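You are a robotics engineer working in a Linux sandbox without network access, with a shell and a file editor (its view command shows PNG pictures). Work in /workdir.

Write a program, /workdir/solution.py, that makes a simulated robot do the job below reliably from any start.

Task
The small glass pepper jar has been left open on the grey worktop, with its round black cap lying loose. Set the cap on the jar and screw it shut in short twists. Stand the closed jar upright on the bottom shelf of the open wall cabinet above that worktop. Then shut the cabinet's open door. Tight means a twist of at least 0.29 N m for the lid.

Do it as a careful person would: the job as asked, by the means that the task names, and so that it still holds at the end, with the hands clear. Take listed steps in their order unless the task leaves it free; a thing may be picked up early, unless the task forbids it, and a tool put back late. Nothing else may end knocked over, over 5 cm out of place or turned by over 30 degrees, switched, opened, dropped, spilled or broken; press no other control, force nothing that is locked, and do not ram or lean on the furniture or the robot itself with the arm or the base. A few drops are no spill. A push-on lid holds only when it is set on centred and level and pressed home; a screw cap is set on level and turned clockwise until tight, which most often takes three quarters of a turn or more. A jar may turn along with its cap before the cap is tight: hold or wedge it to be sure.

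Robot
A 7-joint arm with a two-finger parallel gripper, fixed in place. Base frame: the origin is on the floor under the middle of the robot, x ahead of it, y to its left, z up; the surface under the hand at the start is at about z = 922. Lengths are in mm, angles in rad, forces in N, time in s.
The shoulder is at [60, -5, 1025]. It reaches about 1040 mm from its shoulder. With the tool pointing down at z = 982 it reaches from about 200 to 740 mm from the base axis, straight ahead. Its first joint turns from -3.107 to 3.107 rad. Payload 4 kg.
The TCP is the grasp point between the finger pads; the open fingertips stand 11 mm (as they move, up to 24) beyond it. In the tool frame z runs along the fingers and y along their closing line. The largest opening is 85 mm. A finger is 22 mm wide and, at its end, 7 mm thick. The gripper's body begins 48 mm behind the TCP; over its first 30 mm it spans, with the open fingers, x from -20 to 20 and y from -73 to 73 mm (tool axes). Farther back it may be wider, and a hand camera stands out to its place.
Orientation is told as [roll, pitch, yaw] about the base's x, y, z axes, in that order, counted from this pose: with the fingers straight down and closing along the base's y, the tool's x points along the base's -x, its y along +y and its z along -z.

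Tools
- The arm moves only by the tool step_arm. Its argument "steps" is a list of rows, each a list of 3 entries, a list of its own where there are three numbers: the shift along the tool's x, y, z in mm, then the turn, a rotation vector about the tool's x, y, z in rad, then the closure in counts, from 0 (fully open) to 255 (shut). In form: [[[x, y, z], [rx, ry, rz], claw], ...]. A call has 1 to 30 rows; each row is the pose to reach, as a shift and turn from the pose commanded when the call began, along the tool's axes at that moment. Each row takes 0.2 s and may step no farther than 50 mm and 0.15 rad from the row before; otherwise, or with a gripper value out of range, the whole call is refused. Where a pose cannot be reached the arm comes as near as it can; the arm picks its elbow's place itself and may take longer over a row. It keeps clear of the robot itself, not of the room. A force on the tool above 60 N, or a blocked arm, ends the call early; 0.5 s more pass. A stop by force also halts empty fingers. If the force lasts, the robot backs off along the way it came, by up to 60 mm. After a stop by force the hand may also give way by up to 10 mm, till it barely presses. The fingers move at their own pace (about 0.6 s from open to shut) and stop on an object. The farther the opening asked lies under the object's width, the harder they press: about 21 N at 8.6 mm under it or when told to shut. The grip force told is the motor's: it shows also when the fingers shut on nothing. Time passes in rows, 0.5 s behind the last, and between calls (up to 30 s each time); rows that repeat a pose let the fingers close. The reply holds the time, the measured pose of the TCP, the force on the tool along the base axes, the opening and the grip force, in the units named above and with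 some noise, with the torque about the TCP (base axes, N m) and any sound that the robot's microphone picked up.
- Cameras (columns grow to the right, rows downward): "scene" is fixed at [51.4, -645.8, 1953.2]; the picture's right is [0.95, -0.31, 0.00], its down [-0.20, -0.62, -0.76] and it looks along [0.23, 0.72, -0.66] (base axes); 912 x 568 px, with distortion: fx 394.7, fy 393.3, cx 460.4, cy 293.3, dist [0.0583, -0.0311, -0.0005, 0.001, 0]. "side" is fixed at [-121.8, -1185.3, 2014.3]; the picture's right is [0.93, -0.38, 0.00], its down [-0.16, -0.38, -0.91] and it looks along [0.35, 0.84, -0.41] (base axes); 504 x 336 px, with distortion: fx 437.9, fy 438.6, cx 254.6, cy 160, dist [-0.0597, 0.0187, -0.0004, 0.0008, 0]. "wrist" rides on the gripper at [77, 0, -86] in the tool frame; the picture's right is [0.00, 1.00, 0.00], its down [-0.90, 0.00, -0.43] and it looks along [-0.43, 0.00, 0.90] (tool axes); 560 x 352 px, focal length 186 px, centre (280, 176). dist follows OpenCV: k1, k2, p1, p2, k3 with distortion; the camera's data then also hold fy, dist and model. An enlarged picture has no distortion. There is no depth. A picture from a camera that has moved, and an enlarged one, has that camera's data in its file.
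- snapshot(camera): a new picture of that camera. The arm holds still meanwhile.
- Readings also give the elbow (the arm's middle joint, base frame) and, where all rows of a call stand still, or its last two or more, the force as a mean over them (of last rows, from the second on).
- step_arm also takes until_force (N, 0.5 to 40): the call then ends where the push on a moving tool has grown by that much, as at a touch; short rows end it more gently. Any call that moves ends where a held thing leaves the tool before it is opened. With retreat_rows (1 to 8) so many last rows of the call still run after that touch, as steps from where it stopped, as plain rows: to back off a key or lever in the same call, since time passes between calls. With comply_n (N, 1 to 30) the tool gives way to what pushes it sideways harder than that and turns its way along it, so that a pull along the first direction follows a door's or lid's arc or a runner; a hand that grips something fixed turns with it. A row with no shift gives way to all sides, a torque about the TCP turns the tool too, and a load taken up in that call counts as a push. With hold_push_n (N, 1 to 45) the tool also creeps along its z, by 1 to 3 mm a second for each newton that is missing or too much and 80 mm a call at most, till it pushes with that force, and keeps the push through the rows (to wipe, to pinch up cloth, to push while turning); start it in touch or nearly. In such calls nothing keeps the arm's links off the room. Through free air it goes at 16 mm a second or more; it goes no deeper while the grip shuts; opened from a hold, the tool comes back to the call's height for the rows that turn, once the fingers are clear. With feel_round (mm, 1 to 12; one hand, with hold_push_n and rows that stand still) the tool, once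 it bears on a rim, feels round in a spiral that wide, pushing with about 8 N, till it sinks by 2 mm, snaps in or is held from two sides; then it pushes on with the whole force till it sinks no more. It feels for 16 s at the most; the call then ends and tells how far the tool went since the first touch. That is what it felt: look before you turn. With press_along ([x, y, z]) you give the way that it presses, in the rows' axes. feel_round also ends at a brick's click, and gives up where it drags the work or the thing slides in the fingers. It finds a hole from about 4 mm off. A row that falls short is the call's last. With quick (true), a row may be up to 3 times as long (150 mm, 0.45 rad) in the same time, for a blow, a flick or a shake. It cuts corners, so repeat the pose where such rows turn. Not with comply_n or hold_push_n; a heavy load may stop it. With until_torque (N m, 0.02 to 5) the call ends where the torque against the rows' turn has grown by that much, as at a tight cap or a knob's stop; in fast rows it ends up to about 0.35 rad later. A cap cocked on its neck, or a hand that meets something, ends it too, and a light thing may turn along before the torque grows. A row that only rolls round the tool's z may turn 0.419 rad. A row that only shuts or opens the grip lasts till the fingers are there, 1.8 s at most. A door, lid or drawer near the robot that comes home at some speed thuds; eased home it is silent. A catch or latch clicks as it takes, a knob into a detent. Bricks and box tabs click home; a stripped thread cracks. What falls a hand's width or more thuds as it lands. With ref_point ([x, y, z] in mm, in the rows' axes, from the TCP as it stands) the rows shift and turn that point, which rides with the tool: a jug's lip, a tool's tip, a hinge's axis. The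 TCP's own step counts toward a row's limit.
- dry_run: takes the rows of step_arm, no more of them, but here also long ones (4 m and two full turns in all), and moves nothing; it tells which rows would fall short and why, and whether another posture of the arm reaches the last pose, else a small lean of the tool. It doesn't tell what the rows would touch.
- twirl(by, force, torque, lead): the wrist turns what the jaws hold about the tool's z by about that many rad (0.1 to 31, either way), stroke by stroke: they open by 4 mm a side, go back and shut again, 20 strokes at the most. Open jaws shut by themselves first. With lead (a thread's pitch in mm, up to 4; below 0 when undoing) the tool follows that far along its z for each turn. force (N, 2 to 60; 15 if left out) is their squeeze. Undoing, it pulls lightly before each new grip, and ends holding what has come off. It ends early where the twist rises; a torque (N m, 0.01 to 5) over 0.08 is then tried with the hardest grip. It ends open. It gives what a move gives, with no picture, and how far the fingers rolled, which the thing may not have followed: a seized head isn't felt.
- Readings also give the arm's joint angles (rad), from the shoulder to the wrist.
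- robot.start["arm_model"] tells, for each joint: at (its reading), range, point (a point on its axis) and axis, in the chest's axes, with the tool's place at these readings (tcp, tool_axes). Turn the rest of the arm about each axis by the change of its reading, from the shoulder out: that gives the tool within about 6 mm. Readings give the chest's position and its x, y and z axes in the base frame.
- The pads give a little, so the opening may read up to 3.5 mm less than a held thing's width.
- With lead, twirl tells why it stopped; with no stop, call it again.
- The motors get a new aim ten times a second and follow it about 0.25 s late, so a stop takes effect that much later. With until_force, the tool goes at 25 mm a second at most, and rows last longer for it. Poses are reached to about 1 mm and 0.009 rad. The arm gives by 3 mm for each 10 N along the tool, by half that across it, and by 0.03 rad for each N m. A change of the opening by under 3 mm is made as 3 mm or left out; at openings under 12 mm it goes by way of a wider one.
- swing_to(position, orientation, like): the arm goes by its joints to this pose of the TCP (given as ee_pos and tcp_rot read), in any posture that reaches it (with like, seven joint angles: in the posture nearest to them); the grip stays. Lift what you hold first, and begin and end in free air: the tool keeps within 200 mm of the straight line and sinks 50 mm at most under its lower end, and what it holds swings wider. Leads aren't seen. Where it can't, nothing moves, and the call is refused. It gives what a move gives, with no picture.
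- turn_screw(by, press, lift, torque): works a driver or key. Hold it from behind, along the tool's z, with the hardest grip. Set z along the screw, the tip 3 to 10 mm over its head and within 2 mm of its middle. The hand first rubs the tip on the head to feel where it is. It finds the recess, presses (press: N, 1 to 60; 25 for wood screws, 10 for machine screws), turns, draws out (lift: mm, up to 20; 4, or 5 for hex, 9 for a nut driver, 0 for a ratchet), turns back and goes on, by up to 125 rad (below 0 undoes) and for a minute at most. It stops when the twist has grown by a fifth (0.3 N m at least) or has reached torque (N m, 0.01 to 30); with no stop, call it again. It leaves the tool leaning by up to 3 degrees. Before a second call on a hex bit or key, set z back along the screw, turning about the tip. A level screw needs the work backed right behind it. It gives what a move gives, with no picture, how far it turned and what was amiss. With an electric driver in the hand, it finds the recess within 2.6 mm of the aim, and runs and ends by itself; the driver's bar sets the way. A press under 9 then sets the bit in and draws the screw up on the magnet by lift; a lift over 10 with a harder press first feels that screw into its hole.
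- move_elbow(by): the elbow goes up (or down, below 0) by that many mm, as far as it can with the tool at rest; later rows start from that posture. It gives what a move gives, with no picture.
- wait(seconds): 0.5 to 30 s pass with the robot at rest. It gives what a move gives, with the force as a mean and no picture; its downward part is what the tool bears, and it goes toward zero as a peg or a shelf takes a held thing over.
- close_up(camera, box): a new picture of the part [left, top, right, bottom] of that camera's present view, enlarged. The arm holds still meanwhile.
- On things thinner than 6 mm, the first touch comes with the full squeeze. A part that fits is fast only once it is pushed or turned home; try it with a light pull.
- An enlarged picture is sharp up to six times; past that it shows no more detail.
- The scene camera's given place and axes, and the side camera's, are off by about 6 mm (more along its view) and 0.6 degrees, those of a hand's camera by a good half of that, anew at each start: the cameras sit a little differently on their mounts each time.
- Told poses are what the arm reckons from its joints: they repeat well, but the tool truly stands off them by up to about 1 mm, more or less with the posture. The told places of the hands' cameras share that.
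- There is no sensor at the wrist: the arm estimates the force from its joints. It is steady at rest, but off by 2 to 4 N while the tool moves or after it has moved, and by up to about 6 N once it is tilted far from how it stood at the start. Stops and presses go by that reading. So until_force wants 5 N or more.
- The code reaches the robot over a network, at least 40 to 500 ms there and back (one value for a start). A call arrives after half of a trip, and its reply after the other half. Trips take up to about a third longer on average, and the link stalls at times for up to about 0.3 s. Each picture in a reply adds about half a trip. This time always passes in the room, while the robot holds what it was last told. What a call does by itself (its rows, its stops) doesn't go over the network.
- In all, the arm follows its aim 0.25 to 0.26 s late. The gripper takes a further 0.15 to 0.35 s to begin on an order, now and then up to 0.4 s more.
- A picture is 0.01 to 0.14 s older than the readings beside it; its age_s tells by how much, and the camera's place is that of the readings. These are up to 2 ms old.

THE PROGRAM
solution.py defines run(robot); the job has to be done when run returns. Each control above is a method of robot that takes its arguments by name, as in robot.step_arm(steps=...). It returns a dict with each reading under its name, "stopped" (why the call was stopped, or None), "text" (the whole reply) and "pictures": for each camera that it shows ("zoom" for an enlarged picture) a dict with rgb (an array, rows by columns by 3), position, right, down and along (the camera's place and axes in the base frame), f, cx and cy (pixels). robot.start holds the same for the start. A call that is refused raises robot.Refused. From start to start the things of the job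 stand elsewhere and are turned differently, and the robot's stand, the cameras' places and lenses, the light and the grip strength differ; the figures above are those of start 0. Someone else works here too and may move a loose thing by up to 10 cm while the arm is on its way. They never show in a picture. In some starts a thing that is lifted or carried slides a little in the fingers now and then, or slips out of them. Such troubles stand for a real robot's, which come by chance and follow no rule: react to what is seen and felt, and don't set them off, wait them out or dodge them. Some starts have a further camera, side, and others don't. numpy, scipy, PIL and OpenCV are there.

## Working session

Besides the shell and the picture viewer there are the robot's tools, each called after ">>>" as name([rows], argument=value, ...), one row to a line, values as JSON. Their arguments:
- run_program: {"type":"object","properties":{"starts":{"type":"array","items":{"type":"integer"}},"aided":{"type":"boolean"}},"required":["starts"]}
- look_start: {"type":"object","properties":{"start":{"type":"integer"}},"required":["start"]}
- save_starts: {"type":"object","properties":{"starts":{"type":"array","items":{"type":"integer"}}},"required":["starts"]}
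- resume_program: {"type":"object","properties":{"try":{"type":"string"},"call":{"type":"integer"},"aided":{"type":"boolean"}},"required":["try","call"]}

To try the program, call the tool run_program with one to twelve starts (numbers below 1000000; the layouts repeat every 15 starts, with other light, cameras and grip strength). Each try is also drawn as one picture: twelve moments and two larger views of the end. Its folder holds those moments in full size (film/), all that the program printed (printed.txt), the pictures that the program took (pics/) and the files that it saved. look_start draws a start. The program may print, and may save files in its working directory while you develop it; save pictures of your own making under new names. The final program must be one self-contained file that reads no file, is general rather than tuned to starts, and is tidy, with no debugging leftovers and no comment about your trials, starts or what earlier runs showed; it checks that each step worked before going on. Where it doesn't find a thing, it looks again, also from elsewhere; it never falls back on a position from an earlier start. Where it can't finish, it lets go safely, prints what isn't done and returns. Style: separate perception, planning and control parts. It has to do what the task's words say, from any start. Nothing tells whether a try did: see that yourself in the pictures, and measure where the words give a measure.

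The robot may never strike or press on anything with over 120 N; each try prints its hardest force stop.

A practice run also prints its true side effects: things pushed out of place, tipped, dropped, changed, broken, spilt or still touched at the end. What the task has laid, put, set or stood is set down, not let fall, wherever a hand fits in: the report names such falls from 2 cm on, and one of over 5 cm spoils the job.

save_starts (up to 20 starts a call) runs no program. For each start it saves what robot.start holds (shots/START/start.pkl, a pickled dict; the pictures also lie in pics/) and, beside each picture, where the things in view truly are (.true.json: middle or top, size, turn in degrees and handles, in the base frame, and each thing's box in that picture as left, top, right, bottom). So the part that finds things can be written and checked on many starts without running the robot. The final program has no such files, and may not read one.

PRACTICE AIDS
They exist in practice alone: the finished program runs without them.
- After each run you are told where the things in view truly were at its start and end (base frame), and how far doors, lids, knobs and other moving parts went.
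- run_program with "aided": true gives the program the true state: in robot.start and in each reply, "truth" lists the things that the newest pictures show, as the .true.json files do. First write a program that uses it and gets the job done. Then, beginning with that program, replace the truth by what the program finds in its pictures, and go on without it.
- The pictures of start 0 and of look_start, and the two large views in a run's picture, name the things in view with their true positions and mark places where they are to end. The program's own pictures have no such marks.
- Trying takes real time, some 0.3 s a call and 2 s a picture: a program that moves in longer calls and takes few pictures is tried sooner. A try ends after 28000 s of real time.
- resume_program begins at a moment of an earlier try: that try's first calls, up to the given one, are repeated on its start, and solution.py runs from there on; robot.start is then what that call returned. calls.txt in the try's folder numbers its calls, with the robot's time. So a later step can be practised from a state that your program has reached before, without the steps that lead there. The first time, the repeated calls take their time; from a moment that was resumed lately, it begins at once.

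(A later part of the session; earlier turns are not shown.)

```bash
cd /workdir && cat src/p2_planning.py
```

```text
# ======================================================================================
# Planning
# ======================================================================================

# Boxes (x0, x1, y0, y1, z0, z1) in the kitchen frame.
FURNITURE = np.array([
    [WORKTOP_FRONT, 300, WORKTOP_RIGHT, WORKTOP_LEFT, 0, WORKTOP_Z],
    [280, 400, -1500, 1200, 0, 2400],                    # wall
    [-450, 300, 8, 800, 0, 940],                         # range
    [-370, 300, 170, 800, 0, 990],                       # what lies on it
    [-100, 300, 170, 800, 0, 1240],
    [190, 300, 8, 800, 0, 1170],                         # its back panel
    [110, 300, -1100, -760, 0, 1210],                    # far corner of the worktop
    [-2000, 300, -2000, 2000, 0, 905],                   # all that stands on the floor
    [20, 300, -556, 0, CABINET_Z, SHELF_Z],              # bottom shelf
    [190, 300, -556, 0, SHELF_Z, 1540],                  # crockery at its back
    [20, 300, -556, 0, 1630, DOOR_TOP],                  # upper shelves
    [0, 300, -18, 0, CABINET_Z, DOOR_TOP],               # left side
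    [0, 300, -1120, -556, CABINET_Z, DOOR_TOP],          # right half
    [-38, 0, -605, -575, 1425, 1560],                    # its handle
    [-10, 300, 0, 800, 1650, DOOR_TOP],                  # cabinet over the range
], float)

# Boxes in the coordinates of door_points: the leaf and its handle.
DOOR = np.array([[0, DOOR_WIDTH, -DOOR_THICKNESS, 0, CABINET_Z, DOOR_TOP],
                 [505, 530, 0, 40, 1422, 1555]], float)

# Boxes in the base frame: the robot's camera mast, its head, and the unseen room behind.
STAND = np.array([[-60, -15, 135, 175, 700, 1520],
                  [-65, 35, 105, 190, 1520, 1600],
                  [-2000, -350, -2000, 2000, 0, 2400]], float)

# Spheres (x, y, z, radius) in the tool frame that cover the hand and the open fingers.
HAND = np.array([[0, 0, -255, 50], [0, 0, -205, 50], [0, 0, -160, 52], [0, 0, -118, 48],
                 [0, 0, -82, 42], [60, 25, -165, 36], [60, -25, -165, 36], [77, 0, -95, 32],
                 [-42, 0, -110, 22], [0, 48, -62, 30], [0, -48, -62, 30]], float)
FINGERS = np.array([[0, 52, -25, 20], [0, -52, -25, 20], [0, 47, 0, 16], [0, -47, 0, 16]], float)


def box_distance(points, boxes):
    """Distance from each point to the nearest box, below zero inside one."""
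    gap = np.maximum(boxes[:, 0::2] - points[..., None, :], points[..., None, :] - boxes[:, 1::2])
    return (np.linalg.norm(np.maximum(gap, 0), axis=-1) + np.minimum(gap.max(-1), 0)).min(-1)


class Kinematics:
    """The arm's chain of joints. All methods take an array of postures, one to a row."""

    def __init__(self, start):
        model, chest = start["arm_model"], np.array(start["chest position"])
        self.zero, self.limits = np.array(model["at"]), np.array(model["range"])
        self.points = np.array(model["point"]) + chest
        self.axes = np.array(model["axis"]) / np.linalg.norm(model["axis"], axis=1)[:, None]
        self.tcp = np.array(model["tcp"]) + chest
        self.tool = Rotation.from_matrix(np.array(model["tool_axes"]).T).as_matrix()
        self.shoulder = np.array([*self.points[0, :2], self.points[1, 2]])

    def forward(self, q):
        """The tool's place and orientation, and a point and the axis of each joint."""
        rot, shift = np.tile(np.eye(3), (len(q), 1, 1)), np.zeros((len(q), 3))
        points, axes = [], []
        for i, (point, axis) in enumerate(zip(self.points, self.axes)):
            points.append(rot @ point + shift)
            axes.append(rot @ axis)
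            rot = rot @ turn(np.outer(q[:, i] - self.zero[i], axis))
            shift = points[-1] - rot @ point
        return rot @ self.tcp + shift, rot @ self.tool, np.stack(points, 1), np.stack(axes, 1)

    def pose(self, posture):
        pos, rot, _, _ = self.forward(posture[None])
        return Pose(pos[0], rot[0])

    def joints(self, posture):
        """The places of the shoulder, the elbow, the wrist and the tool."""
        pos, _, points, _ = self.forward(posture[None])
        return np.vstack([points[0, [1, 3, 5]], pos])

    def solve(self, q, pose, rounds, elbow_rise=None):
        """Bring postures to a pose by the least joint motion; also tells which got there.

        With elbow_rise, each round also raises the elbows by that much.
        """
        for _ in range(rounds):
            pos, rot, points, axes = self.forward(q)
            spin = Rotation.from_matrix(pose.rot @ rot.transpose(0, 2, 1)).as_rotvec()
            error = np.hstack([(pose.pos - pos) / 1000, spin])
            jacobian = np.concatenate([np.cross(axes, pos[:, None] - points) / 1000, axes], 2)
            if elbow_rise is not None:
                lever = np.cross(axes, points[:, 3:4] - points)[..., 2:] / 1000
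                jacobian = np.concatenate([jacobian, lever * (np.arange(7) < 3)[:, None]], 2)
                error = np.column_stack([error, elbow_rise / 1000])
            normal = jacobian.transpose(0, 2, 1) @ jacobian + 1e-5 * np.eye(error.shape[1])
            change = (jacobian @ np.linalg.solve(normal, error[..., None]))[..., 0]
            q = q + change / np.maximum(1, np.abs(change).max(1, keepdims=True) / 0.4)
        return q, np.linalg.norm(error[:, :6], axis=1) < 2e-3

    def freedom(self, q):
        """How far the joints are from their limits, and the elbow from being stretched out."""
        ends = np.minimum(q - self.limits[:, 0], self.limits[:, 1] - q).min(1)
        return np.minimum(ends, q[:, 3] - 0.25)

    def elbow_room(self, q):
        """swing_to keeps to a given posture only if its elbow is high: how much higher it is."""
        pos, _, points, _ = self.forward(q)
        return points[:, 3, 2] - np.maximum(pos[:, 2] - 85, self.shoulder[2] + 135)


class Planner:
    """Chooses postures and routes that keep the arm clear of the room."""

    def __init__(self, kinematics, kitchen):
        self.arm, self.kitchen = kinematics, kitchen
        self.random = np.random.default_rng(0)
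        self.worktop_empty = False

    def clearance(self, q, door=None, things=None):
        """Least gap of the links and of the hand.

        At work, things lists (place, radius, height) of what is to be kept clear of, and the
        fingers are left out. On the way, the arm stays above all that may stand on the worktop.
        """
        pos, rot, points, _ = self.arm.forward(q)
        shoulder, elbow, wrist = points[:, 1], points[:, 3], points[:, 5]
        links = [shoulder + k * (elbow - shoulder) for k in (0.4, 0.55, 0.7, 0.85, 1.0)]
        links += [elbow + k * (wrist - elbow) for k in (0.2, 0.4, 0.6, 0.8, 1.0)]
        hand = np.vstack([HAND, FINGERS]) if things is None else HAND
        centres = np.concatenate([np.stack(links, 1),
                                  pos[:, None] + hand[:, :3] @ rot.transpose(0, 2, 1)], 1)
        radii = np.r_[50, 50, 50, 55, 65, 55, 48, 48, 50, 55, hand[:, 3]]
        inside = self.kitchen.from_base(centres)
        door_axes = door_points(self.kitchen.door if door is None else door, np.eye(3))
        gaps = np.minimum(box_distance(inside, FURNITURE), box_distance(centres, STAND))
        gaps = np.minimum(gaps, box_distance(inside @ door_axes.T, DOOR))
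        if things is None and not self.worktop_empty:
            gaps = np.minimum(gaps, box_distance(inside, FURNITURE[:1] + [30, 0, 0, -60, 0, 95]))
        for place, radius, height in things or ():
            aside = np.linalg.norm(centres[..., :2] - place[:2], axis=-1) - radius
            above = centres[..., 2] - WORKTOP_Z - height
            gaps = np.minimum(gaps, np.hypot(np.maximum(aside, 0), np.maximum(above, 0)))
        column = np.stack([shoulder - k * UP for k in (0, 70, 140)] + links[:2], 1)
        to_column = np.linalg.norm(centres[:, len(links):, None] - column[:, None], axis=-1).min(-1)
        gaps[:, len(links):] = np.minimum(gaps[:, len(links):], to_column - 75)
        gaps -= radii
        return gaps[:, :len(links)].min(1), gaps[:, len(links):].min(1)

    def ease(self, q, door=None, things=()):
        """1 where there is ample room, 0 at a collision or a joint's end."""
        links, hand = self.clearance(q, door, things)
        return np.minimum.reduce([links / 50, hand / 8, self.arm.freedom(q) / 0.25, np.ones(len(q))])

    def rehearse(self, q, poses, things=(), doors=None):
        """Follow straight lines through the poses as step_arm does, from each posture.

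        Gives the least ease on the way, and the last postures.
        """
        ease = np.ones(len(q))
        for i, goal in enumerate(poses):
            door = None if doors is None else doors[i]
            for pose in straight_line(poses[max(i - 1, 0)], goal, 40, 0.2):
                q, reached = self.arm.solve(q, pose, 3)
                ease = np.minimum(ease, np.where(reached, self.ease(q, door, things), -1))
        return ease, q

    def raise_elbow(self, q, pose, things=()):
        """Postures at the same pose that a swing can end in, and the least ease between."""
        rise, ease = np.maximum(-self.arm.elbow_room(q), 0), np.ones(len(q))
        for _ in range(8 if rise.any() else 0):
            q, _ = self.arm.solve(q, pose, 1, rise / 8)
            q, _ = self.arm.solve(q, pose, 1)
            ease = np.minimum(ease, self.ease(q, None, things))
        return q, np.where(self.arm.elbow_room(q) > -10, ease, -1)

    def postures(self, pose, now):
        """A spread of postures that put the tool at the pose."""
        azimuth = bearing(pose.pos - 300 * pose.rot[:, 2] - self.arm.shoulder)
        swivel = np.repeat(np.linspace(-1.8, 1.8, 19), 3)
        seeds = np.zeros((len(swivel), 7))
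        seeds[:, 0], seeds[:, 1], seeds[:, 2] = azimuth + swivel, 0.3 + 0.3 * swivel ** 2, swivel
        seeds[:, 3], seeds[:, 5] = 1.6, np.tile([1.2, -1.0, -0.3], 19)
        q, reached = self.arm.solve(np.vstack([seeds, now]), pose, 25)
        q = (q[reached] + np.pi) % (2 * np.pi) - np.pi
        flipped = q * [1, 1, 1, 1, 1, -1, 1] - np.pi * np.sign(q) * [0, 0, 0, 0, 1, 0, 1]
        q = np.vstack([q, flipped])
        return q[self.arm.freedom(q) > 0]

    def best_posture(self, poses, now, things=(), doors=None):
        """The posture at the first pose from which the others are best followed, and its ease."""
        q = self.postures(poses[0], now)
        if not len(q):
            return None, -1.0
        ease, _ = self.rehearse(q, poses, things, doors)
        ease = np.minimum(ease, self.raise_elbow(q, poses[0], things)[1])
        awkward = np.abs(q[:, [2, 4, 6]]).sum(1) + 2 * (q[:, 1] < 0) + 3 * (self.arm.elbow_room(q) < 0)
        best = np.argmax(ease - 0.03 * np.abs(q - now).max(1) - 0.02 * awkward)
        return q[best], float(ease[best])

    def choose(self, options, now, things=(), doors=None):
        """The first list of poses that is followed with ease, else the best, and its posture."""
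        best = None, None, 0.1
        for poses in options:
            posture, ease = self.best_posture(poses, now, things, doors)
            if ease > best[2] + 0.05:
                best = poses, posture, ease
            if ease > 0.8:
                break
        if best[0] is None:
            raise Trouble("the arm cannot get there")
        return best[:2]

    def route(self, start, goal):
        """Postures between which the arm can swing by its joints, ending at the goal."""
        ends = np.array([start, goal])

        def room(q):
            return np.minimum.reduce([*self.clearance(q), self.arm.elbow_room(q) + 30])

        room_at_ends = room(ends)

        def clear(q):
            """Less room is asked near the ends of the way, if they have less themselves."""
            asked = room_at_ends - 3 + 50 * cdist(q[:, :6], ends[:, :6], "chebyshev")
            return room(q) >= np.minimum(asked.min(1), 30)

        def free(a, b):
            return clear(np.linspace(a, b, int(np.abs(b - a).max() / 0.03) + 2)).all()

        if free(start, goal):
            return [goal]
        found = []
        for spread in (0.4, 0.5, 0.6, 0.7, 0.8, 0.6, 0.8, 1.0):
            share = self.random.uniform(-0.2, 1.1, (2000, 1)) + self.random.normal(0, 0.2, (2000, 7))
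            nodes = start + np.clip(share, 0, 1) * (goal - start)
            nodes += self.random.normal(0, spread, nodes.shape) * self.random.random((2000, 1))
            nodes = nodes[clear(nodes) & (self.arm.freedom(nodes) > 0.05)]
            path = self._shortest_path(np.vstack([ends, nodes]), clear, free)
            if path is not None:
                found.append(self._without_detours(path, free))
            if len(found) == 3:
                break
        if not found:
            raise Trouble("no free way for the arm")
        return min(found, key=lambda path: np.abs(np.diff([start] + path, axis=0))[:, :6].sum())

    def _shortest_path(self, nodes, clear, free):
        """From the first node to the second, moving elbow, wrist and tool as little as can be."""
        pos, _, points, _ = self.arm.forward(nodes)
        marks = np.hstack([pos / 2, points[:, 3], points[:, 5], 150 * nodes])
        lengths = cdist(marks, marks)
        nearest = np.argsort(lengths, axis=1)[:, 1:11]
        linked = np.zeros(lengths.shape, bool)
        for column in nearest.T:
            linked[np.arange(len(nodes)), column] = clear((nodes + nodes[column]) / 2)
        linked[:2] = lengths[:2] < 300
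        lengths *= linked | linked.T
        for _ in range(100):
            _, before = dijkstra(csr_matrix(lengths), indices=1, return_predecessors=True)
            if before[0] < 0:
                break
            path = [0]
            while path[-1] != 1:
                path.append(before[path[-1]])
            blocked = [(a, b) for a, b in zip(path, path[1:]) if not free(nodes[a], nodes[b])]
            if not blocked:
                return nodes[path]
            for a, b in blocked:
                lengths[a, b] = lengths[b, a] = 0
        return None

    @staticmethod
    def _without_detours(path, free):
        short, i = [], 0
        while i < len(path) - 1:
            i = next(j for j in range(len(path) - 1, i, -1) if j == i + 1 or free(path[i], path[j]))
            short.append(path[i])
        return short


GRIP_HEIGHT, HIGH_GRIP = 62.0, 70.0
HOVER = 85.0
RIM_Z = WORKTOP_Z + JAR_HEIGHT
SURVEYS = [(-430, 0.95), (-230, 1.2), (-630, 1.2), (-560, 0.7), (-280, 0.7)]


def in_parts(route):
    """The postures along a route, after its first, at most about a radian apart."""
    for start, end in zip(route, route[1:]):
        count = int(np.abs((end - start) * [1, 1, 1, 1, 1, 1, 0.5]).max()) + 1
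        yield from np.linspace(start, end, count + 1)[1:]


def survey_pose(kitchen, y, dip):
    """Where the wrist camera overlooks the worktop around this distance from the hinge."""
    return Pose(kitchen.to_base([-335, y, 1200]), tool_rot(kitchen.yaw, dip))


def side_approach(place, azimuth, dip, height=GRIP_HEIGHT):
    """Three poses that lead to a grip on a standing jar: from above, before it, at it."""
    grip = Pose(at_height(place, WORKTOP_Z + height), tool_rot(azimuth, dip))
    before = shifted(grip, -75 * heading(azimuth) + 25 * UP)
    return [shifted(before, 95 * UP), before, grip]


def working_room(planner, places, cap):
    """How well a jar at these places can be capped from above: a gap in mm, below 0 if not."""
    inside = planner.kitchen.from_base(np.c_[places, np.zeros(len(places))])
    reach = np.linalg.norm(places - planner.arm.shoulder[:2], axis=1)
    gaps = [reach - 460, 585 - reach, inside[:, 0] - WORKTOP_FRONT - 50, -110 - inside[:, 0],
            -150 - inside[:, 1]]
    if cap is not None:
        gaps.append(np.linalg.norm(places - cap, axis=1) - 105)
    return np.min(gaps, axis=0)


def work_spots(planner, jar, cap):
    """Places for capping the jar, first those that it gets to by a short way past the cap."""
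    grid = np.mgrid[WORKTOP_FRONT:0:15, -800:-100:15].reshape(2, -1).T
    spots = planner.kitchen.to_base(np.c_[grid, np.zeros(len(grid))])[:, :2]
    room = working_room(planner, spots, cap)
    way = spots - jar
    length = np.linalg.norm(way, axis=1)
    cost = length - 4 * np.minimum(room, 30)
    if cap is not None:
        share = np.clip(way @ (cap - jar) / np.maximum(length, 1) ** 2, 0, 1)
        passing = np.linalg.norm(jar + share[:, None] * way - cap, axis=1)
        cost += 20 * np.maximum(min(70, np.linalg.norm(cap - jar) - 1) - passing, 0)
    return spots[room > 8][np.argsort(cost[room > 8])]


def carry_options(planner, jar, spots):
    """Ways to take the jar by its side and bring it to one of the spots."""
    radial = bearing(jar - planner.arm.shoulder[:2])
    for spot in spots[:12:4]:
        swing = bearing(spot - planner.arm.shoulder[:2]) - radial
        for dip in (0.7, 0.5, 0.3):
            for aside in (0, -0.4, 0.4):
                yield (side_approach(jar, radial + aside, dip)
                       + side_approach(spot, radial + aside + swing, dip)[::-1])


def lying_approach(jar, yaw, dip):
    """Poses above, at and again above the lying jar. Held so, it is upright at that dip."""
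    place = at_height(jar, WORKTOP_Z + 27) + (HIGH_GRIP - CLOSED_HEIGHT / 2) * heading(yaw)
    up_and_nearer = UP - 0.5 * heading(bearing(jar))
    return [Pose(place + rise * up_and_nearer, tool_rot(yaw, np.pi / 2 + dip))
            for rise in (120, 0, 160)]


def standing_options(planner, spots, dip):
    """Ways to bring the jar that was taken lying down on a spot, and to leave it there."""
    for spot in spots[:12:4]:
        for aside in (0.8, -0.8, 0.5, -0.5):
            azimuth = bearing(spot - planner.arm.shoulder[:2]) + aside
            stand, *retreat = side_approach(spot, azimuth, dip, HIGH_GRIP)[::-1]
            yield [shifted(stand, 140 * UP), shifted(stand, 25 * UP), stand, *retreat]


def shelf_poses(kitchen, dip):
    """Three poses that bring the jar to its place on the shelf: before it, over it, at it."""
    stand = Pose(kitchen.to_base(SHELF_PLACE + GRIP_HEIGHT * UP), tool_rot(kitchen.yaw, dip))
    over = shifted(stand, 25 * UP)
    return [shifted(over, -170 * heading(kitchen.yaw)), over, stand]


def shelving_options(planner, jar):
    """Ways to take the closed jar by its side and stand it on the shelf."""
    for aside in (0, 0.3, -0.3, 0.6, -0.6, 0.8, -0.8, 1.0, -1.0):
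        for dip in (0.2, 0.15):
            approach = side_approach(jar, bearing(jar - planner.arm.shoulder[:2]) + aside, dip)
            yield approach + [shifted(approach[-1], 60 * UP)] + shelf_poses(planner.kitchen, dip)


def hooking_poses(neck, azimuth, mouth_in_hand):
    """Poses that hook the low edge of the tilted cap over the neck and then level the cap.

    The neck nests in the cap's skirt, which centres the light jar.
    """
    ahead_above_tilt = [(4, 8, .2), (4, 3, .2), (4, .7, .2), (4, .7, .2), (2, .7, .2), (0, .7, .2),
                        (-2, .7, .2), (-3.5, .5, .2), (-3.5, -.5, .2), (-3.5, -2, .2),
                        (-3.5, -2.5, .16), (-3.5, -3, .11), (-3, -4, .06), (-2.5, -4.5, .02),
                        (-1.5, -5, 0), (0, -6, 0)]
    poses = []
    for ahead, above, tilt in ahead_above_tilt:
        rot = tool_rot(azimuth, np.pi / 2 + tilt)
        mouth = at_height(neck, WORKTOP_Z + JAR_HEIGHT + above) + ahead * heading(azimuth)
        poses.append(Pose(mouth - rot @ mouth_in_hand, rot))
    return poses


def door_pose(kitchen, angle, gap, reach):
    """Fingers up, their tips this far off the door's outer face, just over its lower edge.

    They start at this reach from the hinge, and slide outward as the door shuts.
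    """
    along, out, _ = door_points(angle, np.eye(3))
    shut = np.clip(1 - angle / (np.pi / 2), 0, 1)
    z = UP - (0.1 + 0.55 * shut) * out + (0.05 + 0.1 * shut) * along
    z /= np.linalg.norm(z)
    x = out - (out @ z) * z
    x /= np.linalg.norm(x)
    corner = door_points(angle, [reach + (460 - reach) * shut ** 3, gap, CABINET_Z + 30])
    return Pose(kitchen.to_base(corner + 11 * x - 22 * z),
                kitchen.rot @ np.column_stack([x, np.cross(z, x), z]))


def door_path(kitchen, angles, reach):
    """Poses that come up from under the open door to its outer face and follow it shut."""
    beside = door_pose(kitchen, angles[0], 50, reach)
    rot = turn(0.68 * kitchen.rot @ door_points(angles[0], [0, 1, 0])) @ beside.rot
    under = Pose(at_height(beside.pos + 285 * (rot[:, 2] - beside.rot[:, 2]), CABINET_Z - 48), rot)
    return [under, beside] + [door_pose(kitchen, angle, 0, reach) for angle in angles]


def way_out(kitchen, pose):
    """Poses that take the empty hand from its work to where the arm can swing."""
    inside = kitchen.from_base(pose.pos)
    if pose.rot[2, 2] > 0.5:
        return [shifted(pose, 60 * pose.rot[:, 0] - 20 * UP)]
    if inside[2] > CABINET_Z and inside[0] > -90:
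        return [shifted(pose, (-90 - inside[0]) * heading(kitchen.yaw) + 10 * UP)]
    if inside[2] < RIM_Z + HOVER - 5:
        back = shifted(pose, -75 * pose.rot[:, 2] + 10 * UP)
        return [back, shifted(back, max(RIM_Z + HOVER - back.pos[2], 0) * UP)]
    return []
```

```bash
cd /workdir && cat src/p1a_view.py src/p1b_kitchen.py src/p1c_things.py
```

```text
# ======================================================================================
# Perception
# ======================================================================================

class View:
    """A picture with its camera. A mount is the camera's shift and turn in its own axes.

    For the wrist camera, the gripper's opening tells what part of the picture the hand hides.
    """

    def __init__(self, picture, opening=None):
        self.opening = opening
        self.rgb = np.ascontiguousarray(picture["rgb"], np.uint8)
        self.told_position = np.array(picture["position"], float)
        axes = np.array([picture[name] for name in ("right", "down", "along")], float).T
        self.told_axes = Rotation.from_matrix(axes).as_matrix()
        self.focal = np.array([picture["f"], picture.get("fy", picture["f"])], float)
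        self.centre = np.array([picture["cx"], picture["cy"]], float) - 0.5
        self.distortion = picture.get("dist")
        self.size = np.array(self.rgb.shape[1::-1])
        self.remount(np.zeros(6))

    def remount(self, mount):
        self.position = self.told_position + self.told_axes @ mount[:3]
        self.axes = self.told_axes @ turn(mount[3:])
        return self

    def project(self, points):
        """Pixels of points, pixels to a mm there, and which points are in the picture."""
        local = (points - self.position) @ self.axes
        depth = np.maximum(local[..., 2], 1.0)
        flat = local[..., :2] / depth[..., None]
        seen = local[..., 2] > 20
        if self.distortion is not None:
            seen &= (np.abs(flat) < 0.65 * self.size / self.focal).all(-1)
            square = np.minimum((flat ** 2).sum(-1, keepdims=True), 4)
            flat = flat * (1 + self.distortion[0] * square + self.distortion[1] * square ** 2)
        if self.opening is not None:
            aside, down = np.abs(flat[..., 0]), flat[..., 1]
            past_fingers = down < 0.1 + 0.45 * np.maximum(aside - 0.6, 0)
            if self.opening > 55:
                seen &= past_fingers | ((aside < self.opening / 250) & (down < 0.6))
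            else:
                seen &= past_fingers & ((down < 0) | (aside > 0.3))
        pixels = flat * self.focal + self.centre
        seen &= ((pixels > 2) & (pixels < self.size - 3)).all(-1)
        return pixels, self.focal[0] / depth, seen

    def at(self, image, pixels, *layer):
        """The values of an image of this view at the nearest pixels."""
        column, row = np.moveaxis(np.clip(pixels + 0.5, 0, self.size - 1).astype(int), -1, 0)
        return image[(*layer, row, column)]

    @cached_property
    def slopes(self):
        """Change of the colours' logarithms per pixel, to the right and downward."""
        tone = cv2.GaussianBlur(np.log(self.rgb.astype(np.float32) + 25), (0, 0), 1.0)
        return [cv2.Sobel(tone, cv2.CV_32F, dx, 1 - dx) / 8 for dx in (1, 0)]

    @cached_property
    def edge_distances(self):
        """For twelve directions, each pixel's distance from an edge that runs so; then any."""
        right, down = self.slopes
        strongest = np.argmax(np.hypot(right, down), axis=2)[..., None]
        right, down = (np.take_along_axis(slope, strongest, 2)[..., 0] for slope in (right, down))
        level = max(4 * np.percentile(np.hypot(right, down), 25), 0.009)
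        edges = cv2.Canny(*((1e4 * slope).astype(np.int16) for slope in (right, down)),
                          1e4 * level, 1.8e4 * level, L2gradient=True) > 0
        direction = np.arctan2(right, -down)
        masks = [edges & (np.abs(np.sin(direction - k * np.pi / 12)) < 0.25) for k in range(12)]
        return np.array([cv2.distanceTransform(np.uint8(~mask), cv2.DIST_L2, 5)
                         for mask in masks + [edges]])

    def edge_match(self, lines, tolerance):
        """For points along lines: 1 on an edge that runs their way, 0 a tolerance (mm) away."""
        pixels, scale, seen = self.project(lines)
        way = np.gradient(pixels, axis=-2)
        layer = np.rint(np.arctan2(way[..., 1], way[..., 0]) * 12 / np.pi).astype(int) % 12
        distance = self.at(self.edge_distances, pixels, layer)
        return np.maximum(1 - distance / (1 + tolerance * scale), 0), seen


def lines(ends, count):
    ends = np.array(ends, float)
    return np.linspace(ends[:, 0], ends[:, 1], count, axis=1)


# Straight edges in the kitchen frame, and lines across the worktop that are free of edges.
WORKTOP_EDGES = lines([[(WORKTOP_FRONT, 0, WORKTOP_Z), (WORKTOP_FRONT, -300, WORKTOP_Z)],
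                       [(WORKTOP_FRONT, -300, WORKTOP_Z), (WORKTOP_FRONT, -800, WORKTOP_Z)],
                       [(-335, WORKTOP_LEFT, WORKTOP_Z), (-100, WORKTOP_LEFT, WORKTOP_Z)],
                       [(-80, WORKTOP_LEFT, WORKTOP_Z), (260, WORKTOP_LEFT, WORKTOP_Z)]], 10)
ROOM_EDGES = lines([[(305, 0, WORKTOP_Z), (305, -1000, WORKTOP_Z)],
                    [(322, 0, 1022), (322, -1000, 1022)],
                    [(10, -10, CABINET_Z), (10, -10, 1900)],
                    [(0, -556, CABINET_Z), (0, -556, 1900)],
                    [(0, -556, CABINET_Z), (0, -1110, CABINET_Z)],
                    [(22, -30, SHELF_Z), (22, -500, SHELF_Z)],
                    [(25, -30, 1650), (25, -500, 1650)],
                    [(-30, -590, 1445), (-30, -590, 1535)]], 10)
WORKTOP_INSIDE = lines([[(-315, -22, WORKTOP_Z), (-315, -700, WORKTOP_Z)],
                        [(-315, -22, WORKTOP_Z), (0, -22, WORKTOP_Z)]], 10)


def placed(points, places):
    """Points of the kitchen frame in the base frame, for each place (x, y, yaw) of that frame."""
    rots = turn(np.outer(places[:, 2], UP))
    origins = np.c_[places[:, :2], np.zeros(len(places))]
    return np.einsum("nij,lpj->nlpi", rots, points) + origins[:, None, None]


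def kitchen_scores(views, places, tolerance):
    """How well the furniture's edges fit the pictures, for each place of the kitchen frame."""
    scores = np.zeros(len(places))
    for first in range(0, len(places), 4000):
        some, score = places[first:first + 4000], scores[first:first + 4000]
        edges = placed(np.vstack([WORKTOP_EDGES, ROOM_EDGES]), some)
        inside = placed(WORKTOP_INSIDE, some)
        for view in views:
            if view.opening is not None:
                match, seen = view.edge_match(edges[:, :len(WORKTOP_EDGES)], tolerance)
                score += 2 * ((match - 0.15) * seen).sum((1, 2))
                pixels, scale, seen = view.project(inside)
                score -= ((view.at(view.edge_distances[-1], pixels) < 12 * scale) & seen).sum((1, 2))
            else:
                match, seen = view.edge_match(edges, max(tolerance, 25))
                score += ((match - 0.3) * seen).sum((1, 2))
    return scores


def refine_kitchen(views, place):
    """The best place of the kitchen frame near a given one, and its score."""
    steps = np.mgrid[-3:4, -3:4, -3:4].reshape(3, -1).T
    pivot = np.array([[[-200.0, -300.0, 0.0]]])
    for step, tolerance in ((8, 18), (3, 8), (1, 5)):
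        places = place + steps * [step, step, step / 700]
        middle = placed(pivot, places * [0, 0, 1])[:, 0, 0, :2]
        places[:, :2] -= middle - middle.mean(0)
        scores = kitchen_scores(views, places, tolerance)
        place = places[np.argmax(scores)]
    return place, scores.max()


def search_kitchen(views):
    """The place of the kitchen frame, among all that have the robot stand before the worktop."""
    stands = np.mgrid[-1000:-500:25, -900:200:25, -1.6:1.6:0.05].reshape(3, -1).T
    origins = -(turn(np.outer(stands[:, 2], UP)) @ (stands * [1, 1, 0])[..., None])[..., 0]
    places = np.c_[origins[:, :2], stands[:, 2]]
    scores, found = kitchen_scores(views, places, 40), []
    for _ in range(6):
        best = np.argmax(scores)
        found.append(refine_kitchen(views, places[best]))
        scores[(np.abs(places - places[best]) < [45, 45, 0.12]).all(1)] = -np.inf
    return max(found, key=lambda pair: pair[1])


def behind_arm(view, points, joints):
    """Which points lie in the picture where the arm does, given the places of its joints."""
    mask = np.zeros(view.rgb.shape[:2], np.uint8)
    pixels, scale, _ = view.project(joints)
    cv2.polylines(mask, [np.int32(pixels)], False, 1, int(min(140 * scale.max(), 200)))
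    return view.at(mask, view.project(points)[0]) > 0


def door_angle(views, kitchen, joints):
    """How far the door stands open, by the slope of its lower edge.

    Where the arm hides that edge, or the door is nearly shut, the angle known so far is kept.
    """
    angles = np.radians(np.arange(30, 106))
    scores = -100 * np.minimum(np.abs(angles - kitchen.door), 0.1)
    for view in views:
        for i, angle in enumerate(angles):
            outside = kitchen.from_base(view.position) @ door_points(angle, [0, 1, 0]) > 0
            edge = np.linspace((15, 0, CABINET_Z), (DOOR_WIDTH, 0, CABINET_Z), 60)
            edge[:, 1] = 0 if outside else -DOOR_THICKNESS
            edges = kitchen.to_base(door_points(angle, edge))
            edges = edges + np.arange(-30, 31, 1.5)[:, None, None] * UP
            match, seen = view.edge_match(edges, 2.5)
            scores[i] += ((match - 0.15) * (seen & ~behind_arm(view, edges, joints))).sum(1).max()
    return angles[np.argmax(scores)] if scores.max() > 15 else kitchen.door


def solid(*rings):
    """Points on a convex solid of revolution, given by rings of (radius, height)."""
    round_ = np.linspace(0, 2 * np.pi, 90, endpoint=False)
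    return np.vstack([np.c_[r * np.cos(round_), r * np.sin(round_), np.full(90, z)] for r, z in rings])


CAP = [solid((19.5, 0), (19.5, 16), (19.1, 17.2), (18, 18))]
JAR_BODY = solid((19, 0), (21.5, 3), (21.5, 72), (19, 79))
OPEN_JAR = [JAR_BODY, solid((17, 82), (17, 100))]
CLOSED_JAR = [JAR_BODY, CAP[0] + (CLOSED_HEIGHT - CAP_HEIGHT) * UP]


def lying_jar(yaw):
    """The closed jar on its side, around its middle, with its cap toward the yaw."""
    rot = turn(np.pi / 2 * np.cross(UP, heading(yaw)))
    return [(part - CLOSED_HEIGHT / 2 * UP) @ rot.T + JAR_RADIUS * UP for part in CLOSED_JAR]


def outline(view, shape, place, spacing):
    """Points of a shape that lie on its outline in a view, and the outward normals there."""
    hulls, points, normals = [], [], []
    for part in shape:
        pixels, scale, _ = view.project(part + place)
        loop = cv2.convexHull(np.float32(pixels), returnPoints=False)[:, 0]
        loop = np.r_[loop, loop[0]]
        sides = np.diff(pixels[loop], axis=0)
        run = np.r_[0, np.cumsum(np.linalg.norm(sides, axis=1))]
        marks = np.arange(0, run[-1], max(spacing * scale.mean(), run[-1] / 200))
        points.append(np.column_stack([np.interp(marks, run, column) for column in part[loop].T]))
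        side = sides[np.searchsorted(run, marks, "right") - 1]
        normals.append(side[:, ::-1] * [1, -1] / np.linalg.norm(side, axis=1, keepdims=True))
        hulls.append(np.float32(pixels[loop]))
    owners = np.concatenate([np.full(len(some), k) for k, some in enumerate(points)])
    points, normals = np.vstack(points), np.vstack(normals)
    outside = [all(k == owner or cv2.pointPolygonTest(hull, tuple(pixel), False) < 0
                   for k, hull in enumerate(hulls))
               for owner, pixel in zip(owners, view.project(points + place)[0])]
    return points[outside], normals[outside]


def outermost_edges(view, pixels, normals, reach):
    """The outermost crisp edge within reach of each pixel along its normal, and if there is one."""
    offsets = np.arange(np.ceil(reach) + 1, -np.ceil(reach) - 1.1, -0.5)
    columns, rows = np.float32(pixels.T[..., None] + normals.T[..., None] * offsets)
    right, down = (cv2.remap(slope, columns, rows, cv2.INTER_LINEAR) for slope in view.slopes)
    slope = np.abs((right * normals[:, :1, None] + down * normals[:, 1:, None]).mean(2))
    before, middle, after = slope[:, :-2], slope[:, 1:-1], slope[:, 2:]
    peaks = (middle > before) & (middle >= after) & (middle > np.maximum(0.3 * middle.max(1, keepdims=True), 0.03))
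    first = np.arange(len(pixels)), np.argmax(peaks, axis=1)
    bend = np.minimum(before[first] - 2 * middle[first] + after[first], -1e-9)
    offset = offsets[1:-1][first[1]] - 0.25 * np.clip((before[first] - after[first]) / bend, -1, 1)
    return pixels + offset[:, None] * normals, peaks.any(1)


MOUNT_SPREAD = np.array([3.0, 3.0, 6.0, 0.006, 0.006, 0.006])


def fit_outline(views, shape, place, mount, spread, keep=None):
    """Fit a shape's outline to close views. Gives its place, the mount and the share that fits.

    The spread tells how far place (three numbers) and mount (six) may be off; 0 holds one fixed.
    keep picks the points of the outline that can be seen.
    """
    guess, change = np.r_[place, mount], np.zeros(9)
    for reach in (6.0, 3.0, 1.5, 1.0):
        state, marks, count = guess + change * spread, [], 0
        for view in views:
            points, normals = outline(view.remount(state[3:]), shape, state[:3], 1.2)
            pixels, scale, seen = view.project(points + state[:3])
            if keep is not None:
                seen &= keep(points)
            edges, found = outermost_edges(view, pixels, normals, reach * scale.mean())
            found &= seen
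            marks.append((view, points[found], normals[found] / scale[found, None], edges[found]))
            count += seen.sum()

        def misfit(change):
            state = guess + change * spread
            gaps = [((view.remount(state[3:]).project(points + state[:3])[0] - edges) * normals).sum(1)
                    for view, points, normals, edges in marks]
            return np.concatenate(gaps)

        def robust_misfit(change):
            gaps, soft = misfit(change), reach / 5
            return np.r_[np.sign(gaps) * soft * np.sqrt(np.log1p((gaps / soft) ** 2)), 0.5 * change]

        change = optimize.least_squares(robust_misfit, change).x
    state = guess + change * spread
    return state[:3], state[3:], (np.abs(misfit(change)) < 0.6).sum() / max(count, 1)


def outline_scores(view, shape, places, keep=None):
    """For each place, what share of a shape's outline shows as a crisp edge if it stands there."""
    scores = np.zeros(len(places))
    right, down = (slope.mean(2) for slope in view.slopes)
    cells = np.unique(np.round(places / 50), axis=0, return_inverse=True)[1].ravel()
    for cell in np.unique(cells[view.project(places)[2] | view.project(places + shape[-1].mean(0))[2]]):
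        some = cells == cell
        points, normals = outline(view, shape, places[some].mean(0), 4.0)
        if keep is not None:
            points, normals = points[keep(points)], normals[keep(points)]
        pixels, _, seen = view.project(points + places[some, None])
        across = view.at(right, pixels) * normals[:, 0] + view.at(down, pixels) * normals[:, 1]
        along = view.at(down, pixels) * normals[:, 0] - view.at(right, pixels) * normals[:, 1]
        edge = across / 0.09 if len(shape) == 1 else np.abs(across) / 0.04
        edge = np.clip(edge, 0, 1) * np.abs(across) ** 2 / (across ** 2 + 2 * along ** 2 + 1e-9)
        scores[some] = (edge * seen).sum(1) / np.maximum(seen.sum(1), 0.75 * len(points))
    return scores


def best_lying_jar(views, places, yaws):
    """The middle, yaw and score of the lying jar that fits best, with its cap at one of the places."""
    for view in views:
        grey = view.rgb.mean(2)
        pixels, _, seen = view.project(places + JAR_RADIUS * UP)
        level = np.percentile(view.at(grey, pixels[seen]), 75) if seen.any() else 0
        places = places[seen & (view.at(ndimage.minimum_filter(grey, 3), pixels) < 0.5 * level)]
    best = None, None, 0.0
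    for yaw in yaws if len(places) else ():
        middles = places - (CLOSED_HEIGHT - CAP_HEIGHT) / 2 * heading(yaw)
        scores = np.mean([outline_scores(view, lying_jar(yaw), middles) for view in views], axis=0)
        if scores.max() > best[2]:
            best = middles[np.argmax(scores)], yaw, scores.max()
    return best


def behind_jar(view, points, jar):
    """Which points are hidden by the jar, or lie in it."""
    heights = np.linspace(0, CLOSED_HEIGHT, 9) + WORKTOP_Z
    share = (heights[:, None] - view.position[2]) / (points[:, 2] - view.position[2])
    passing = view.position[:2] + share[..., None] * (points[:, :2] - view.position[:2])
    return (np.linalg.norm(passing - jar, axis=-1) < JAR_RADIUS).any(0)
```

```bash
cd /workdir && cat src/p1d_eyes.py dev/aid.py; ls dev runs | head -100
```

```text
class Eyes:
    """Takes pictures and finds the kitchen, the jar and the cap in them."""

    def __init__(self, robot):
        self.robot, self.mount, self.calibrated = robot, np.zeros(6), False
        self.fixed_cameras = [name for name in robot.start["pictures"] if name != "wrist"]
        self.kitchen, self.kitchen_views = None, []

    def look(self, opening):
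        picture = self.robot.snapshot(camera="wrist")["pictures"]["wrist"]
        return View(picture, opening).remount(self.mount)

    def look_closer(self, view, points):
        """An enlarged picture of the part of a wrist view that holds these points."""
        pixels, scale, _ = view.project(points)
        low, high = pixels.min(0) - 14 * scale.max(), pixels.max(0) + 14 * scale.max()
        box = np.r_[np.clip(low, 0, view.size - 30), np.clip(high, 30, view.size)]
        reply = self.robot.close_up(camera="wrist", box=box.astype(int).tolist())
        return View(reply["pictures"]["zoom"], view.opening).remount(self.mount)

    def look_from_afar(self):
        return [View(self.robot.snapshot(camera=name)["pictures"][name])
                for name in self.fixed_cameras]

    # ---- the kitchen

    def find_kitchen(self, view, joints):
        """The kitchen's place and its door's angle, or None."""
        fixed = self.look_from_afar()
        place, score = search_kitchen(fixed + [view])
        print("  kitchen", place, score)
        if score < 45:
            return None
        self.kitchen, self.kitchen_views = Kitchen(*place), [view]
        self.kitchen.door = door_angle(fixed, self.kitchen, joints)
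        return self.kitchen

    def refine_kitchen(self, view):
        """Improve the kitchen's place with one more wrist view of the worktop."""
        kitchen = self.kitchen
        self.kitchen_views = [seen.remount(self.mount) for seen in self.kitchen_views[-2:] + [view]]
        place, _ = refine_kitchen(self.kitchen_views, np.r_[kitchen.origin[:2], kitchen.yaw])
        kitchen.place(*place)

    def refine_door(self, joints):
        self.kitchen.door = door_angle(self.look_from_afar(), self.kitchen, joints)
        print("  door", np.degrees(self.kitchen.door))

    def door_is_shut(self, view):
        """Whether the door's handle is seen where a shut door has it."""
        handle = door_points(0, np.linspace((517, 32, 1450), (517, 32, 1530), 20))
        match, seen = view.edge_match(self.kitchen.to_base(handle), 25)
        print("  handle", (match * seen).mean())
        return (match * seen).mean() > 0.4

    # ---- things on the worktop

    def worktop(self, step):
        """A grid of places on the worktop, but for its far corner, where other things stand."""
        grid = np.mgrid[WORKTOP_FRONT + 10:WORKTOP_BACK - 10:step, -1000:-10:step, 0:1]
        grid = grid.reshape(3, -1).T + WORKTOP_Z * UP
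        return self.kitchen.to_base(grid[(grid[:, 0] < 70) | (grid[:, 1] > -740)])

    def spot(self, view, shape, near=None, jar=None):
        """Where a shape stands on the worktop, or None.

        It is first sought near a given place, and never where the jar hides the worktop.
        """
        places = self.worktop(2)
        if jar is not None:
            places = places[~behind_jar(view, places + CAP_HEIGHT / 2 * UP, jar)]
        areas = [places]
        if near is not None:
            areas.insert(0, places[np.linalg.norm(places[:, :2] - near, axis=1) < 40])
        for places in areas:
            scores = outline_scores(view, shape, places)
            print("    spot", len(shape), scores.max(initial=0).round(2))
            if scores.max(initial=0) > (0.75 if shape is CAP else 0.62):
                return places[np.argmax(scores), :2]
        return None

    def spot_closed_jar(self, views):
        """The closed jar's place, or None, and the yaw of its cap if it lies on its side."""
        places = self.worktop(2)
        standing = np.mean([outline_scores(view, CLOSED_JAR, places) for view in views], axis=0)
        place, yaw, lying = best_lying_jar(views, self.worktop(3), np.arange(36) * np.pi / 18)
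        print("  closed", places[np.argmax(standing)], standing.max().round(2), place, yaw, round(lying, 2))
        if max(standing.max(), lying) < 0.62:
            return None, None
        return (place[:2], yaw) if lying > standing.max() else (places[np.argmax(standing), :2], None)

    def locate_lying_jar(self, view, near):
        """The exact place of the closed jar on its side, and the yaw of its cap."""
        places = self.worktop(2)
        places = places[np.linalg.norm(places[:, :2] - near, axis=1) < 90]
        place, yaw, score = best_lying_jar([view], places, np.arange(72) * np.pi / 36)
        print("  lying", place, np.degrees(yaw), round(score, 2))
        if score < 0.6:
            raise Trouble("the lying jar is not in sight")
        return place[:2], yaw

    def locate_jar(self, view, shape, near):
        """The exact place of the jar on the worktop."""
        place = self.spot(view, shape, near)
        if place is None:
            raise Trouble("the jar is not in sight")
        place = at_height(place, WORKTOP_Z)
        close = self.look_closer(view, np.vstack(shape) + place)
        steep = (view.position - place)[2] > np.linalg.norm((view.position - place)[:2])
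        spread = np.r_[20, 20, 0 if steep else 2, 0, 0, 0 if self.calibrated else 6, 0, 0, 0]
        place, _, share = fit_outline([close], shape, place, self.mount, spread)
        print("  jar", place, round(share, 2))
        if share < 0.3:
            raise Trouble("the jar's outline does not fit")
        return place[:2]

    def locate_cap(self, view, near, jar, earlier):
        """The exact place of the cap on the worktop.

        The close view is added to the earlier ones; together they tell how the camera sits.
        """
        place = self.spot(view, CAP, near, jar)
        if place is None:
            raise Trouble("the cap is not in sight")
        place = at_height(place, WORKTOP_Z)
        earlier.append(self.look_closer(view, CAP[0] + place))
        views = earlier[-1:] if self.calibrated else earlier
        spread = np.r_[20, 20, 0, np.zeros(6) if self.calibrated else MOUNT_SPREAD]
        place, mount, share = fit_outline(views, CAP, place, self.mount, spread)
        print("  cap", place, mount[:3], np.degrees(mount[3:]), round(share, 2))
        if share < 0.8:
            raise Trouble("the cap's outline does not fit")
        self.mount, self.calibrated = mount, self.calibrated or len(views) == 4
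        return place[:2]

    # ---- things elsewhere

    def cap_on_jar(self, view, jar):
        """Whether the cap is on top of the jar."""
        grid = np.mgrid[-8:9, -8:9, CLOSED_HEIGHT - CAP_HEIGHT:JAR_HEIGHT + 3:2].reshape(3, -1).T
        return outline_scores(view, CAP, at_height(jar, WORKTOP_Z) + grid).max() > 0.75

    def cap_in_hand(self, view, tool):
        """Where the mouth of the held cap is, in the tool's axes."""
        def between_fingers(points):
            return np.abs(points @ tool.rot[:, 1]) < 15

        place = tool.pos + tool.rot @ CAP_IN_HAND
        close = self.look_closer(view, CAP[0] + place)
        close.opening = None
        places = place + np.mgrid[-14:14.1:0.5, 0:1, -14:14.1:0.5].reshape(3, -1).T @ tool.rot.T
        scores = outline_scores(close, CAP, places, between_fingers)
        best = np.argmax(scores - 0.005 * np.linalg.norm(places - place, axis=1))
        place, _, share = fit_outline([close], CAP, places[best], self.mount,
                                      np.r_[2, 2, 2, np.zeros(6)], between_fingers)
        print("  held", tool.rot.T @ (place - tool.pos), scores[best].round(2), round(share, 2))
        return tool.rot.T @ (place - tool.pos)

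    def jar_on_shelf(self, view):
        """Whether the closed jar stands upright on the shelf, clear of the door."""
        grid = np.mgrid[-50:41:2, -30:31:2, -6:7:2].reshape(3, -1).T
        scores = outline_scores(view, CLOSED_JAR, self.kitchen.to_base(SHELF_PLACE + grid))
        print("  on shelf", scores.max(), grid[np.argmax(scores)])
        return scores.max() > 0.55




# ---------------- development only
import json, traceback
np.set_printoptions(suppress=True,precision=2,linewidth=200)
class Spy:
    def __init__(s,robot):
        s._r=robot; s.start=robot.start; s.Refused=robot.Refused; s.n=0; s.truth={}; s.log=open('log.txt','w'); _LOG[:]=[s.log]; s.keep(robot.start)
    def keep(s,r):
        for t in r.get('truth',[]) or []: s.truth[t['name']]=t
    def __getattr__(s,name):
        def call(**k):
            import inspect
            who='/'.join([f.function for f in inspect.stack()[1:6] if f.function not in('step','through','run','<listcomp>','<module>')][:3][::-1])
            s.n+=1
            try: r=getattr(s._r,name)(**k)
            except s.Refused as e:
                print(s.n,who,name,'REFUSED',e,'want',np.array(k.get('like',[])),file=s.log,flush=True); raise
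            s.keep(r)
            if 'ee_pos' in r:
                extra=[x for x in r['text'].split('\n') if x.split(':')[0] not in ('clock','ee_pos','tcp_rot','ft_force','moment','gripper_width','grip_force','joint angles','elbow',"joints allow a turn about the tool's z of",'chest position','chest axes')]
                print(s.n,who,'t',r['clock'],'p',r['ee_pos'],'F',r['ft_force'],'M',r['moment'],'w',r['gripper_width'],r['grip_force'],'q',np.array(r['joint angles']),('want %s'%np.array(k['like'])) if 'like' in k else '',' '.join(extra)[:110],file=s.log,flush=True)
            else:
                T={t['name']:t for t in r.get('truth',[]) or []}
                print(s.n,who,name,k.get('camera'),*[(n,T[n]['centre'],T[n]['yaw'],T[n]['tilt']) for n in ('spice jar','lid') if n in T],T.get('near wall cabinet left door',{}).get('now',''),file=s.log,flush=True)
            return r
        return call
_print=print
def print(*a,**k):
    if 'file' in k or not str(a[0]).startswith('  '): _print(*a,**k)
    if 'file' not in k and _LOG: _print('#',*a,file=_LOG[0],flush=True)
_LOG=[]
_run=run
def run(robot):
    try: _run(Spy(robot))
    except Exception: print(traceback.format_exc()[-700:])
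dev:
aid.py
base.py
data.py
e1.py
e2.py
e3.py
e4.py
e5.py
e6.py
e7.py
e8.py
e9.py
kin.py
lib.py
logs.py
mk.sh
mont.py
ortho.py
pl.py
rel.py
t1.py
t10.py
t11.py
t2.py
t3.py
t4.py
t5.py
t6.py
t7.py
t8.py
t9.py
truth_eyes.py
v1.py
v2.py
v3.py
v4.py
v5.py
v6.py
v7.py
v8.py
v9.py
w1.py
w2.py
w3.py
w4.py
w5.py
x1.py
x2.py
x3.py
x4.py
x5.py
x6.py
x7.py
x8.py
y1.py
y2.py
y3.py
y4.py

runs:
002_start0
003_start0
004_start0
005_start0
006_start0
007_start0
008_start0
009_start0
010_start0
012_start2
013_start3
014_start3
015_start3
016_start3
017_start3
018_start3
019_start1
019_start7
020_start14
020_start15
020_start22
020_start7
021_start7
022_start7
023_start7
024_start0
024_start7
025_start7
026_start1
026_start2
026_start4
026_start7
027_start2
028_start2
029_start105
029_start106
029_start107
029_start108
030_start106
```

```bash
cd /workdir && cat dev/data.py dev/rel.py | head -80; ls runs | tail -30; cat dev/y4.py
```

```text
import pickle,json,glob,os,numpy as np
def starts(): return sorted(int(os.path.basename(d)) for d in glob.glob('/workdir/shots/*'))
def load(s): return pickle.load(open(f'/workdir/shots/{s}/start.pkl','rb'))
def truth(s):
    seen={}
    for f in glob.glob(f'/workdir/shots/{s}/pics/*.true.json'):
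        for t in json.load(open(f))['things']: seen[t['name']]=t
    return seen
def frame(s):
    d=truth(s)['near wall cabinet left door']; p=np.array(d['pivot']); v=p[:2]-np.array(d['centre'][:2])
    yaw=np.arctan2(v[1],v[0])-np.arctan2(9,277)
    return p[0],p[1],round(yaw/np.pi*36)*np.pi/36
def K2B(fr,P):
    P=np.asarray(P,float); c,s=np.cos(fr[2]),np.sin(fr[2])
    return np.stack([fr[0]+c*P[...,0]-s*P[...,1],fr[1]+s*P[...,0]+c*P[...,1],P[...,2]],-1)
def B2K(fr,P):
    P=np.asarray(P,float); c,s=np.cos(fr[2]),np.sin(fr[2]); x=P[...,0]-fr[0]; y=P[...,1]-fr[1]
    return np.stack([c*x+s*y,-s*x+c*y,P[...,2]],-1)
def proj(c,P):
    d=np.asarray(P,float)-c['position']; z=d@np.array(c['along']); x=d@np.array(c['right'])/z; y=d@np.array(c['down'])/z
    if 'dist' in c:
        k1,k2,p1,p2,k3=c['dist']; r=x*x+y*y; g=1+r*(k1+r*(k2+r*k3))
        x,y=x*g+2*p1*x*y+p2*(r+2*x*x),y*g+p1*(r+2*y*y)+2*p2*x*y
    return np.stack([c['f']*x+c['cx'],c.get('fy',c['f'])*y+c['cy']],-1)
def ray(c,uv):
    import cv2
    K=np.array([[c['f'],0,c['cx']],[0,c.get('fy',c['f']),c['cy']],[0,0,1]])
    n=cv2.undistortPoints(np.array(uv,float).reshape(-1,1,2),K,np.array(c.get('dist',[0]*5),float)).reshape(-1,2)
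    return n[:,:1]*c['right']+n[:,1:]*c['down']+c['along']
def onz(c,uv,z):
    d=ray(c,uv); return c['position']+d*((z-c['position'][2])/d[:,2:])
import sys,re
for run in sys.argv[1:]:
    out=[];last=None
    for l in open(run+'/log.txt'):
        m=re.search(r"^(\d+) (\S+) snapshot.*'spice jar', \[(.*?)\], (\S+), (\d+)\) \('lid', \[(.*?)\], (\S+), (\d+)\)",l)
        if m:
            j=eval(m[3]);c=eval(m[6])
            if abs(j[0]-c[0])+abs(j[1]-c[1])<25 and c[2]-j[2]<135:
                x=(round((float(m[7])-float(m[4])+180)%360-180),round(c[2]-j[2]))
                if x!=last or 'follow' in m[2]: out.append('%s:%s/%s'%(m[1],*x))
                last=x
    print(run,*out)
030_start114
032_start106
033_start107
034_start300
034_start310
034_start311
034_start312
034_start313
034_start314
035_start300
036_start300
037_start300
038_start300
039_start300
040_start300
041_start300
042_start300
043_start301
043_start302
043_start303
043_start304
043_start305
043_start306
043_start307
043_start308
043_start309
043_start311
044_start310
045_start310
046_start311
def _run(robot):
    job=Job(robot); h=job.hand; Z=np.zeros(3)
    k=job.kitchen=job.eyes.kitchen=Kitchen(726,245,0.0); job.planner=Planner(job.arm,k)
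    job.eyes.mount=np.r_[2.89,-1.17,-2.45,np.radians([-0.63,-0.12,-0.12])]; job.eyes.calibrated=True
    job.jar=h.pose.pos[:2]; job.stage=Stage.TIGHTENED; job.follow_jar()
    def pstep(shift): h.step([(h.aim.rot.T@shift,Z)],pressing=True)
    def tr():
        robot.snapshot(camera='wrist'); j=robot.truth['spice jar']; l=robot.truth['lid']; print(np.array(j['centre'])-h.pose.pos,j['yaw'],(l['yaw']-j['yaw']+180)%360-180,j['tilt'])
    def drag(name,push,way,d):
        print(h.feel(45*d,pace=2),h.pose.pos)
        for k in range(10): pstep(d*np.clip(0.3*(push+h.force@d),-3,4))
        for sign in (1,-1,1):
            F=[]
            for k in range(10):
                pstep(sign*way*(4 if k<4 else 2)+d*np.clip(0.3*(push+h.force@d),-3,3))
                F.append([h.force@way,-h.force@d,h.pose.pos@way,h.pose.pos[2]])
            F=np.array(F); print(name,sign,'mu',F[:,0]/F[:,1],'N',F[-3:,1].mean().round(1),'s',np.diff(F[-5:,2]),'z',F[-1,3])
        h.ease_off(); tr()
    az=job.radial(job.jar)
    under=Pose(k.to_base([55,-290,CABINET_Z-(104-45)-25]),tool_rot(0,0.2))
    ap=side_approach(job.jar,az,0.2,45)
    ap=job.begin([side_approach(job.jar,az+a,0.2,45)+[shifted(side_approach(job.jar,az+a,0.2,45)[-1],60*UP)]+shelf_poses(k,0.2) for a in (0,0.3,-0.3,0.6,-0.6,0.9,-0.9)]); job.take_jar(ap[:3]); tr()
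    job.carry(shifted(h.pose,60*UP),JAR_RADIUS); job.carry(shifted(under,[-60,0,0]),JAR_RADIUS); job.carry(under,JAR_RADIUS)
    drag('under',25,np.array([0,1.,0]),UP)
    job.carry(under,JAR_RADIUS); job.carry(shifted(under,[-130,0,0]),JAR_RADIUS)
    b,o,s=shelf_poses(k,0.2); job.carry(b,JAR_RADIUS); job.carry(shifted(o,[-30,0,-15]),JAR_RADIUS)
    drag('shelf',25,np.array([0,1.,0]),-UP)
    for i in range(14):
        pstep(-3*UP); print(h.force[2],h.pose.pos[2],end='; ')
        if h.force[2]>52: break
    h.ease_off(); tr()
```

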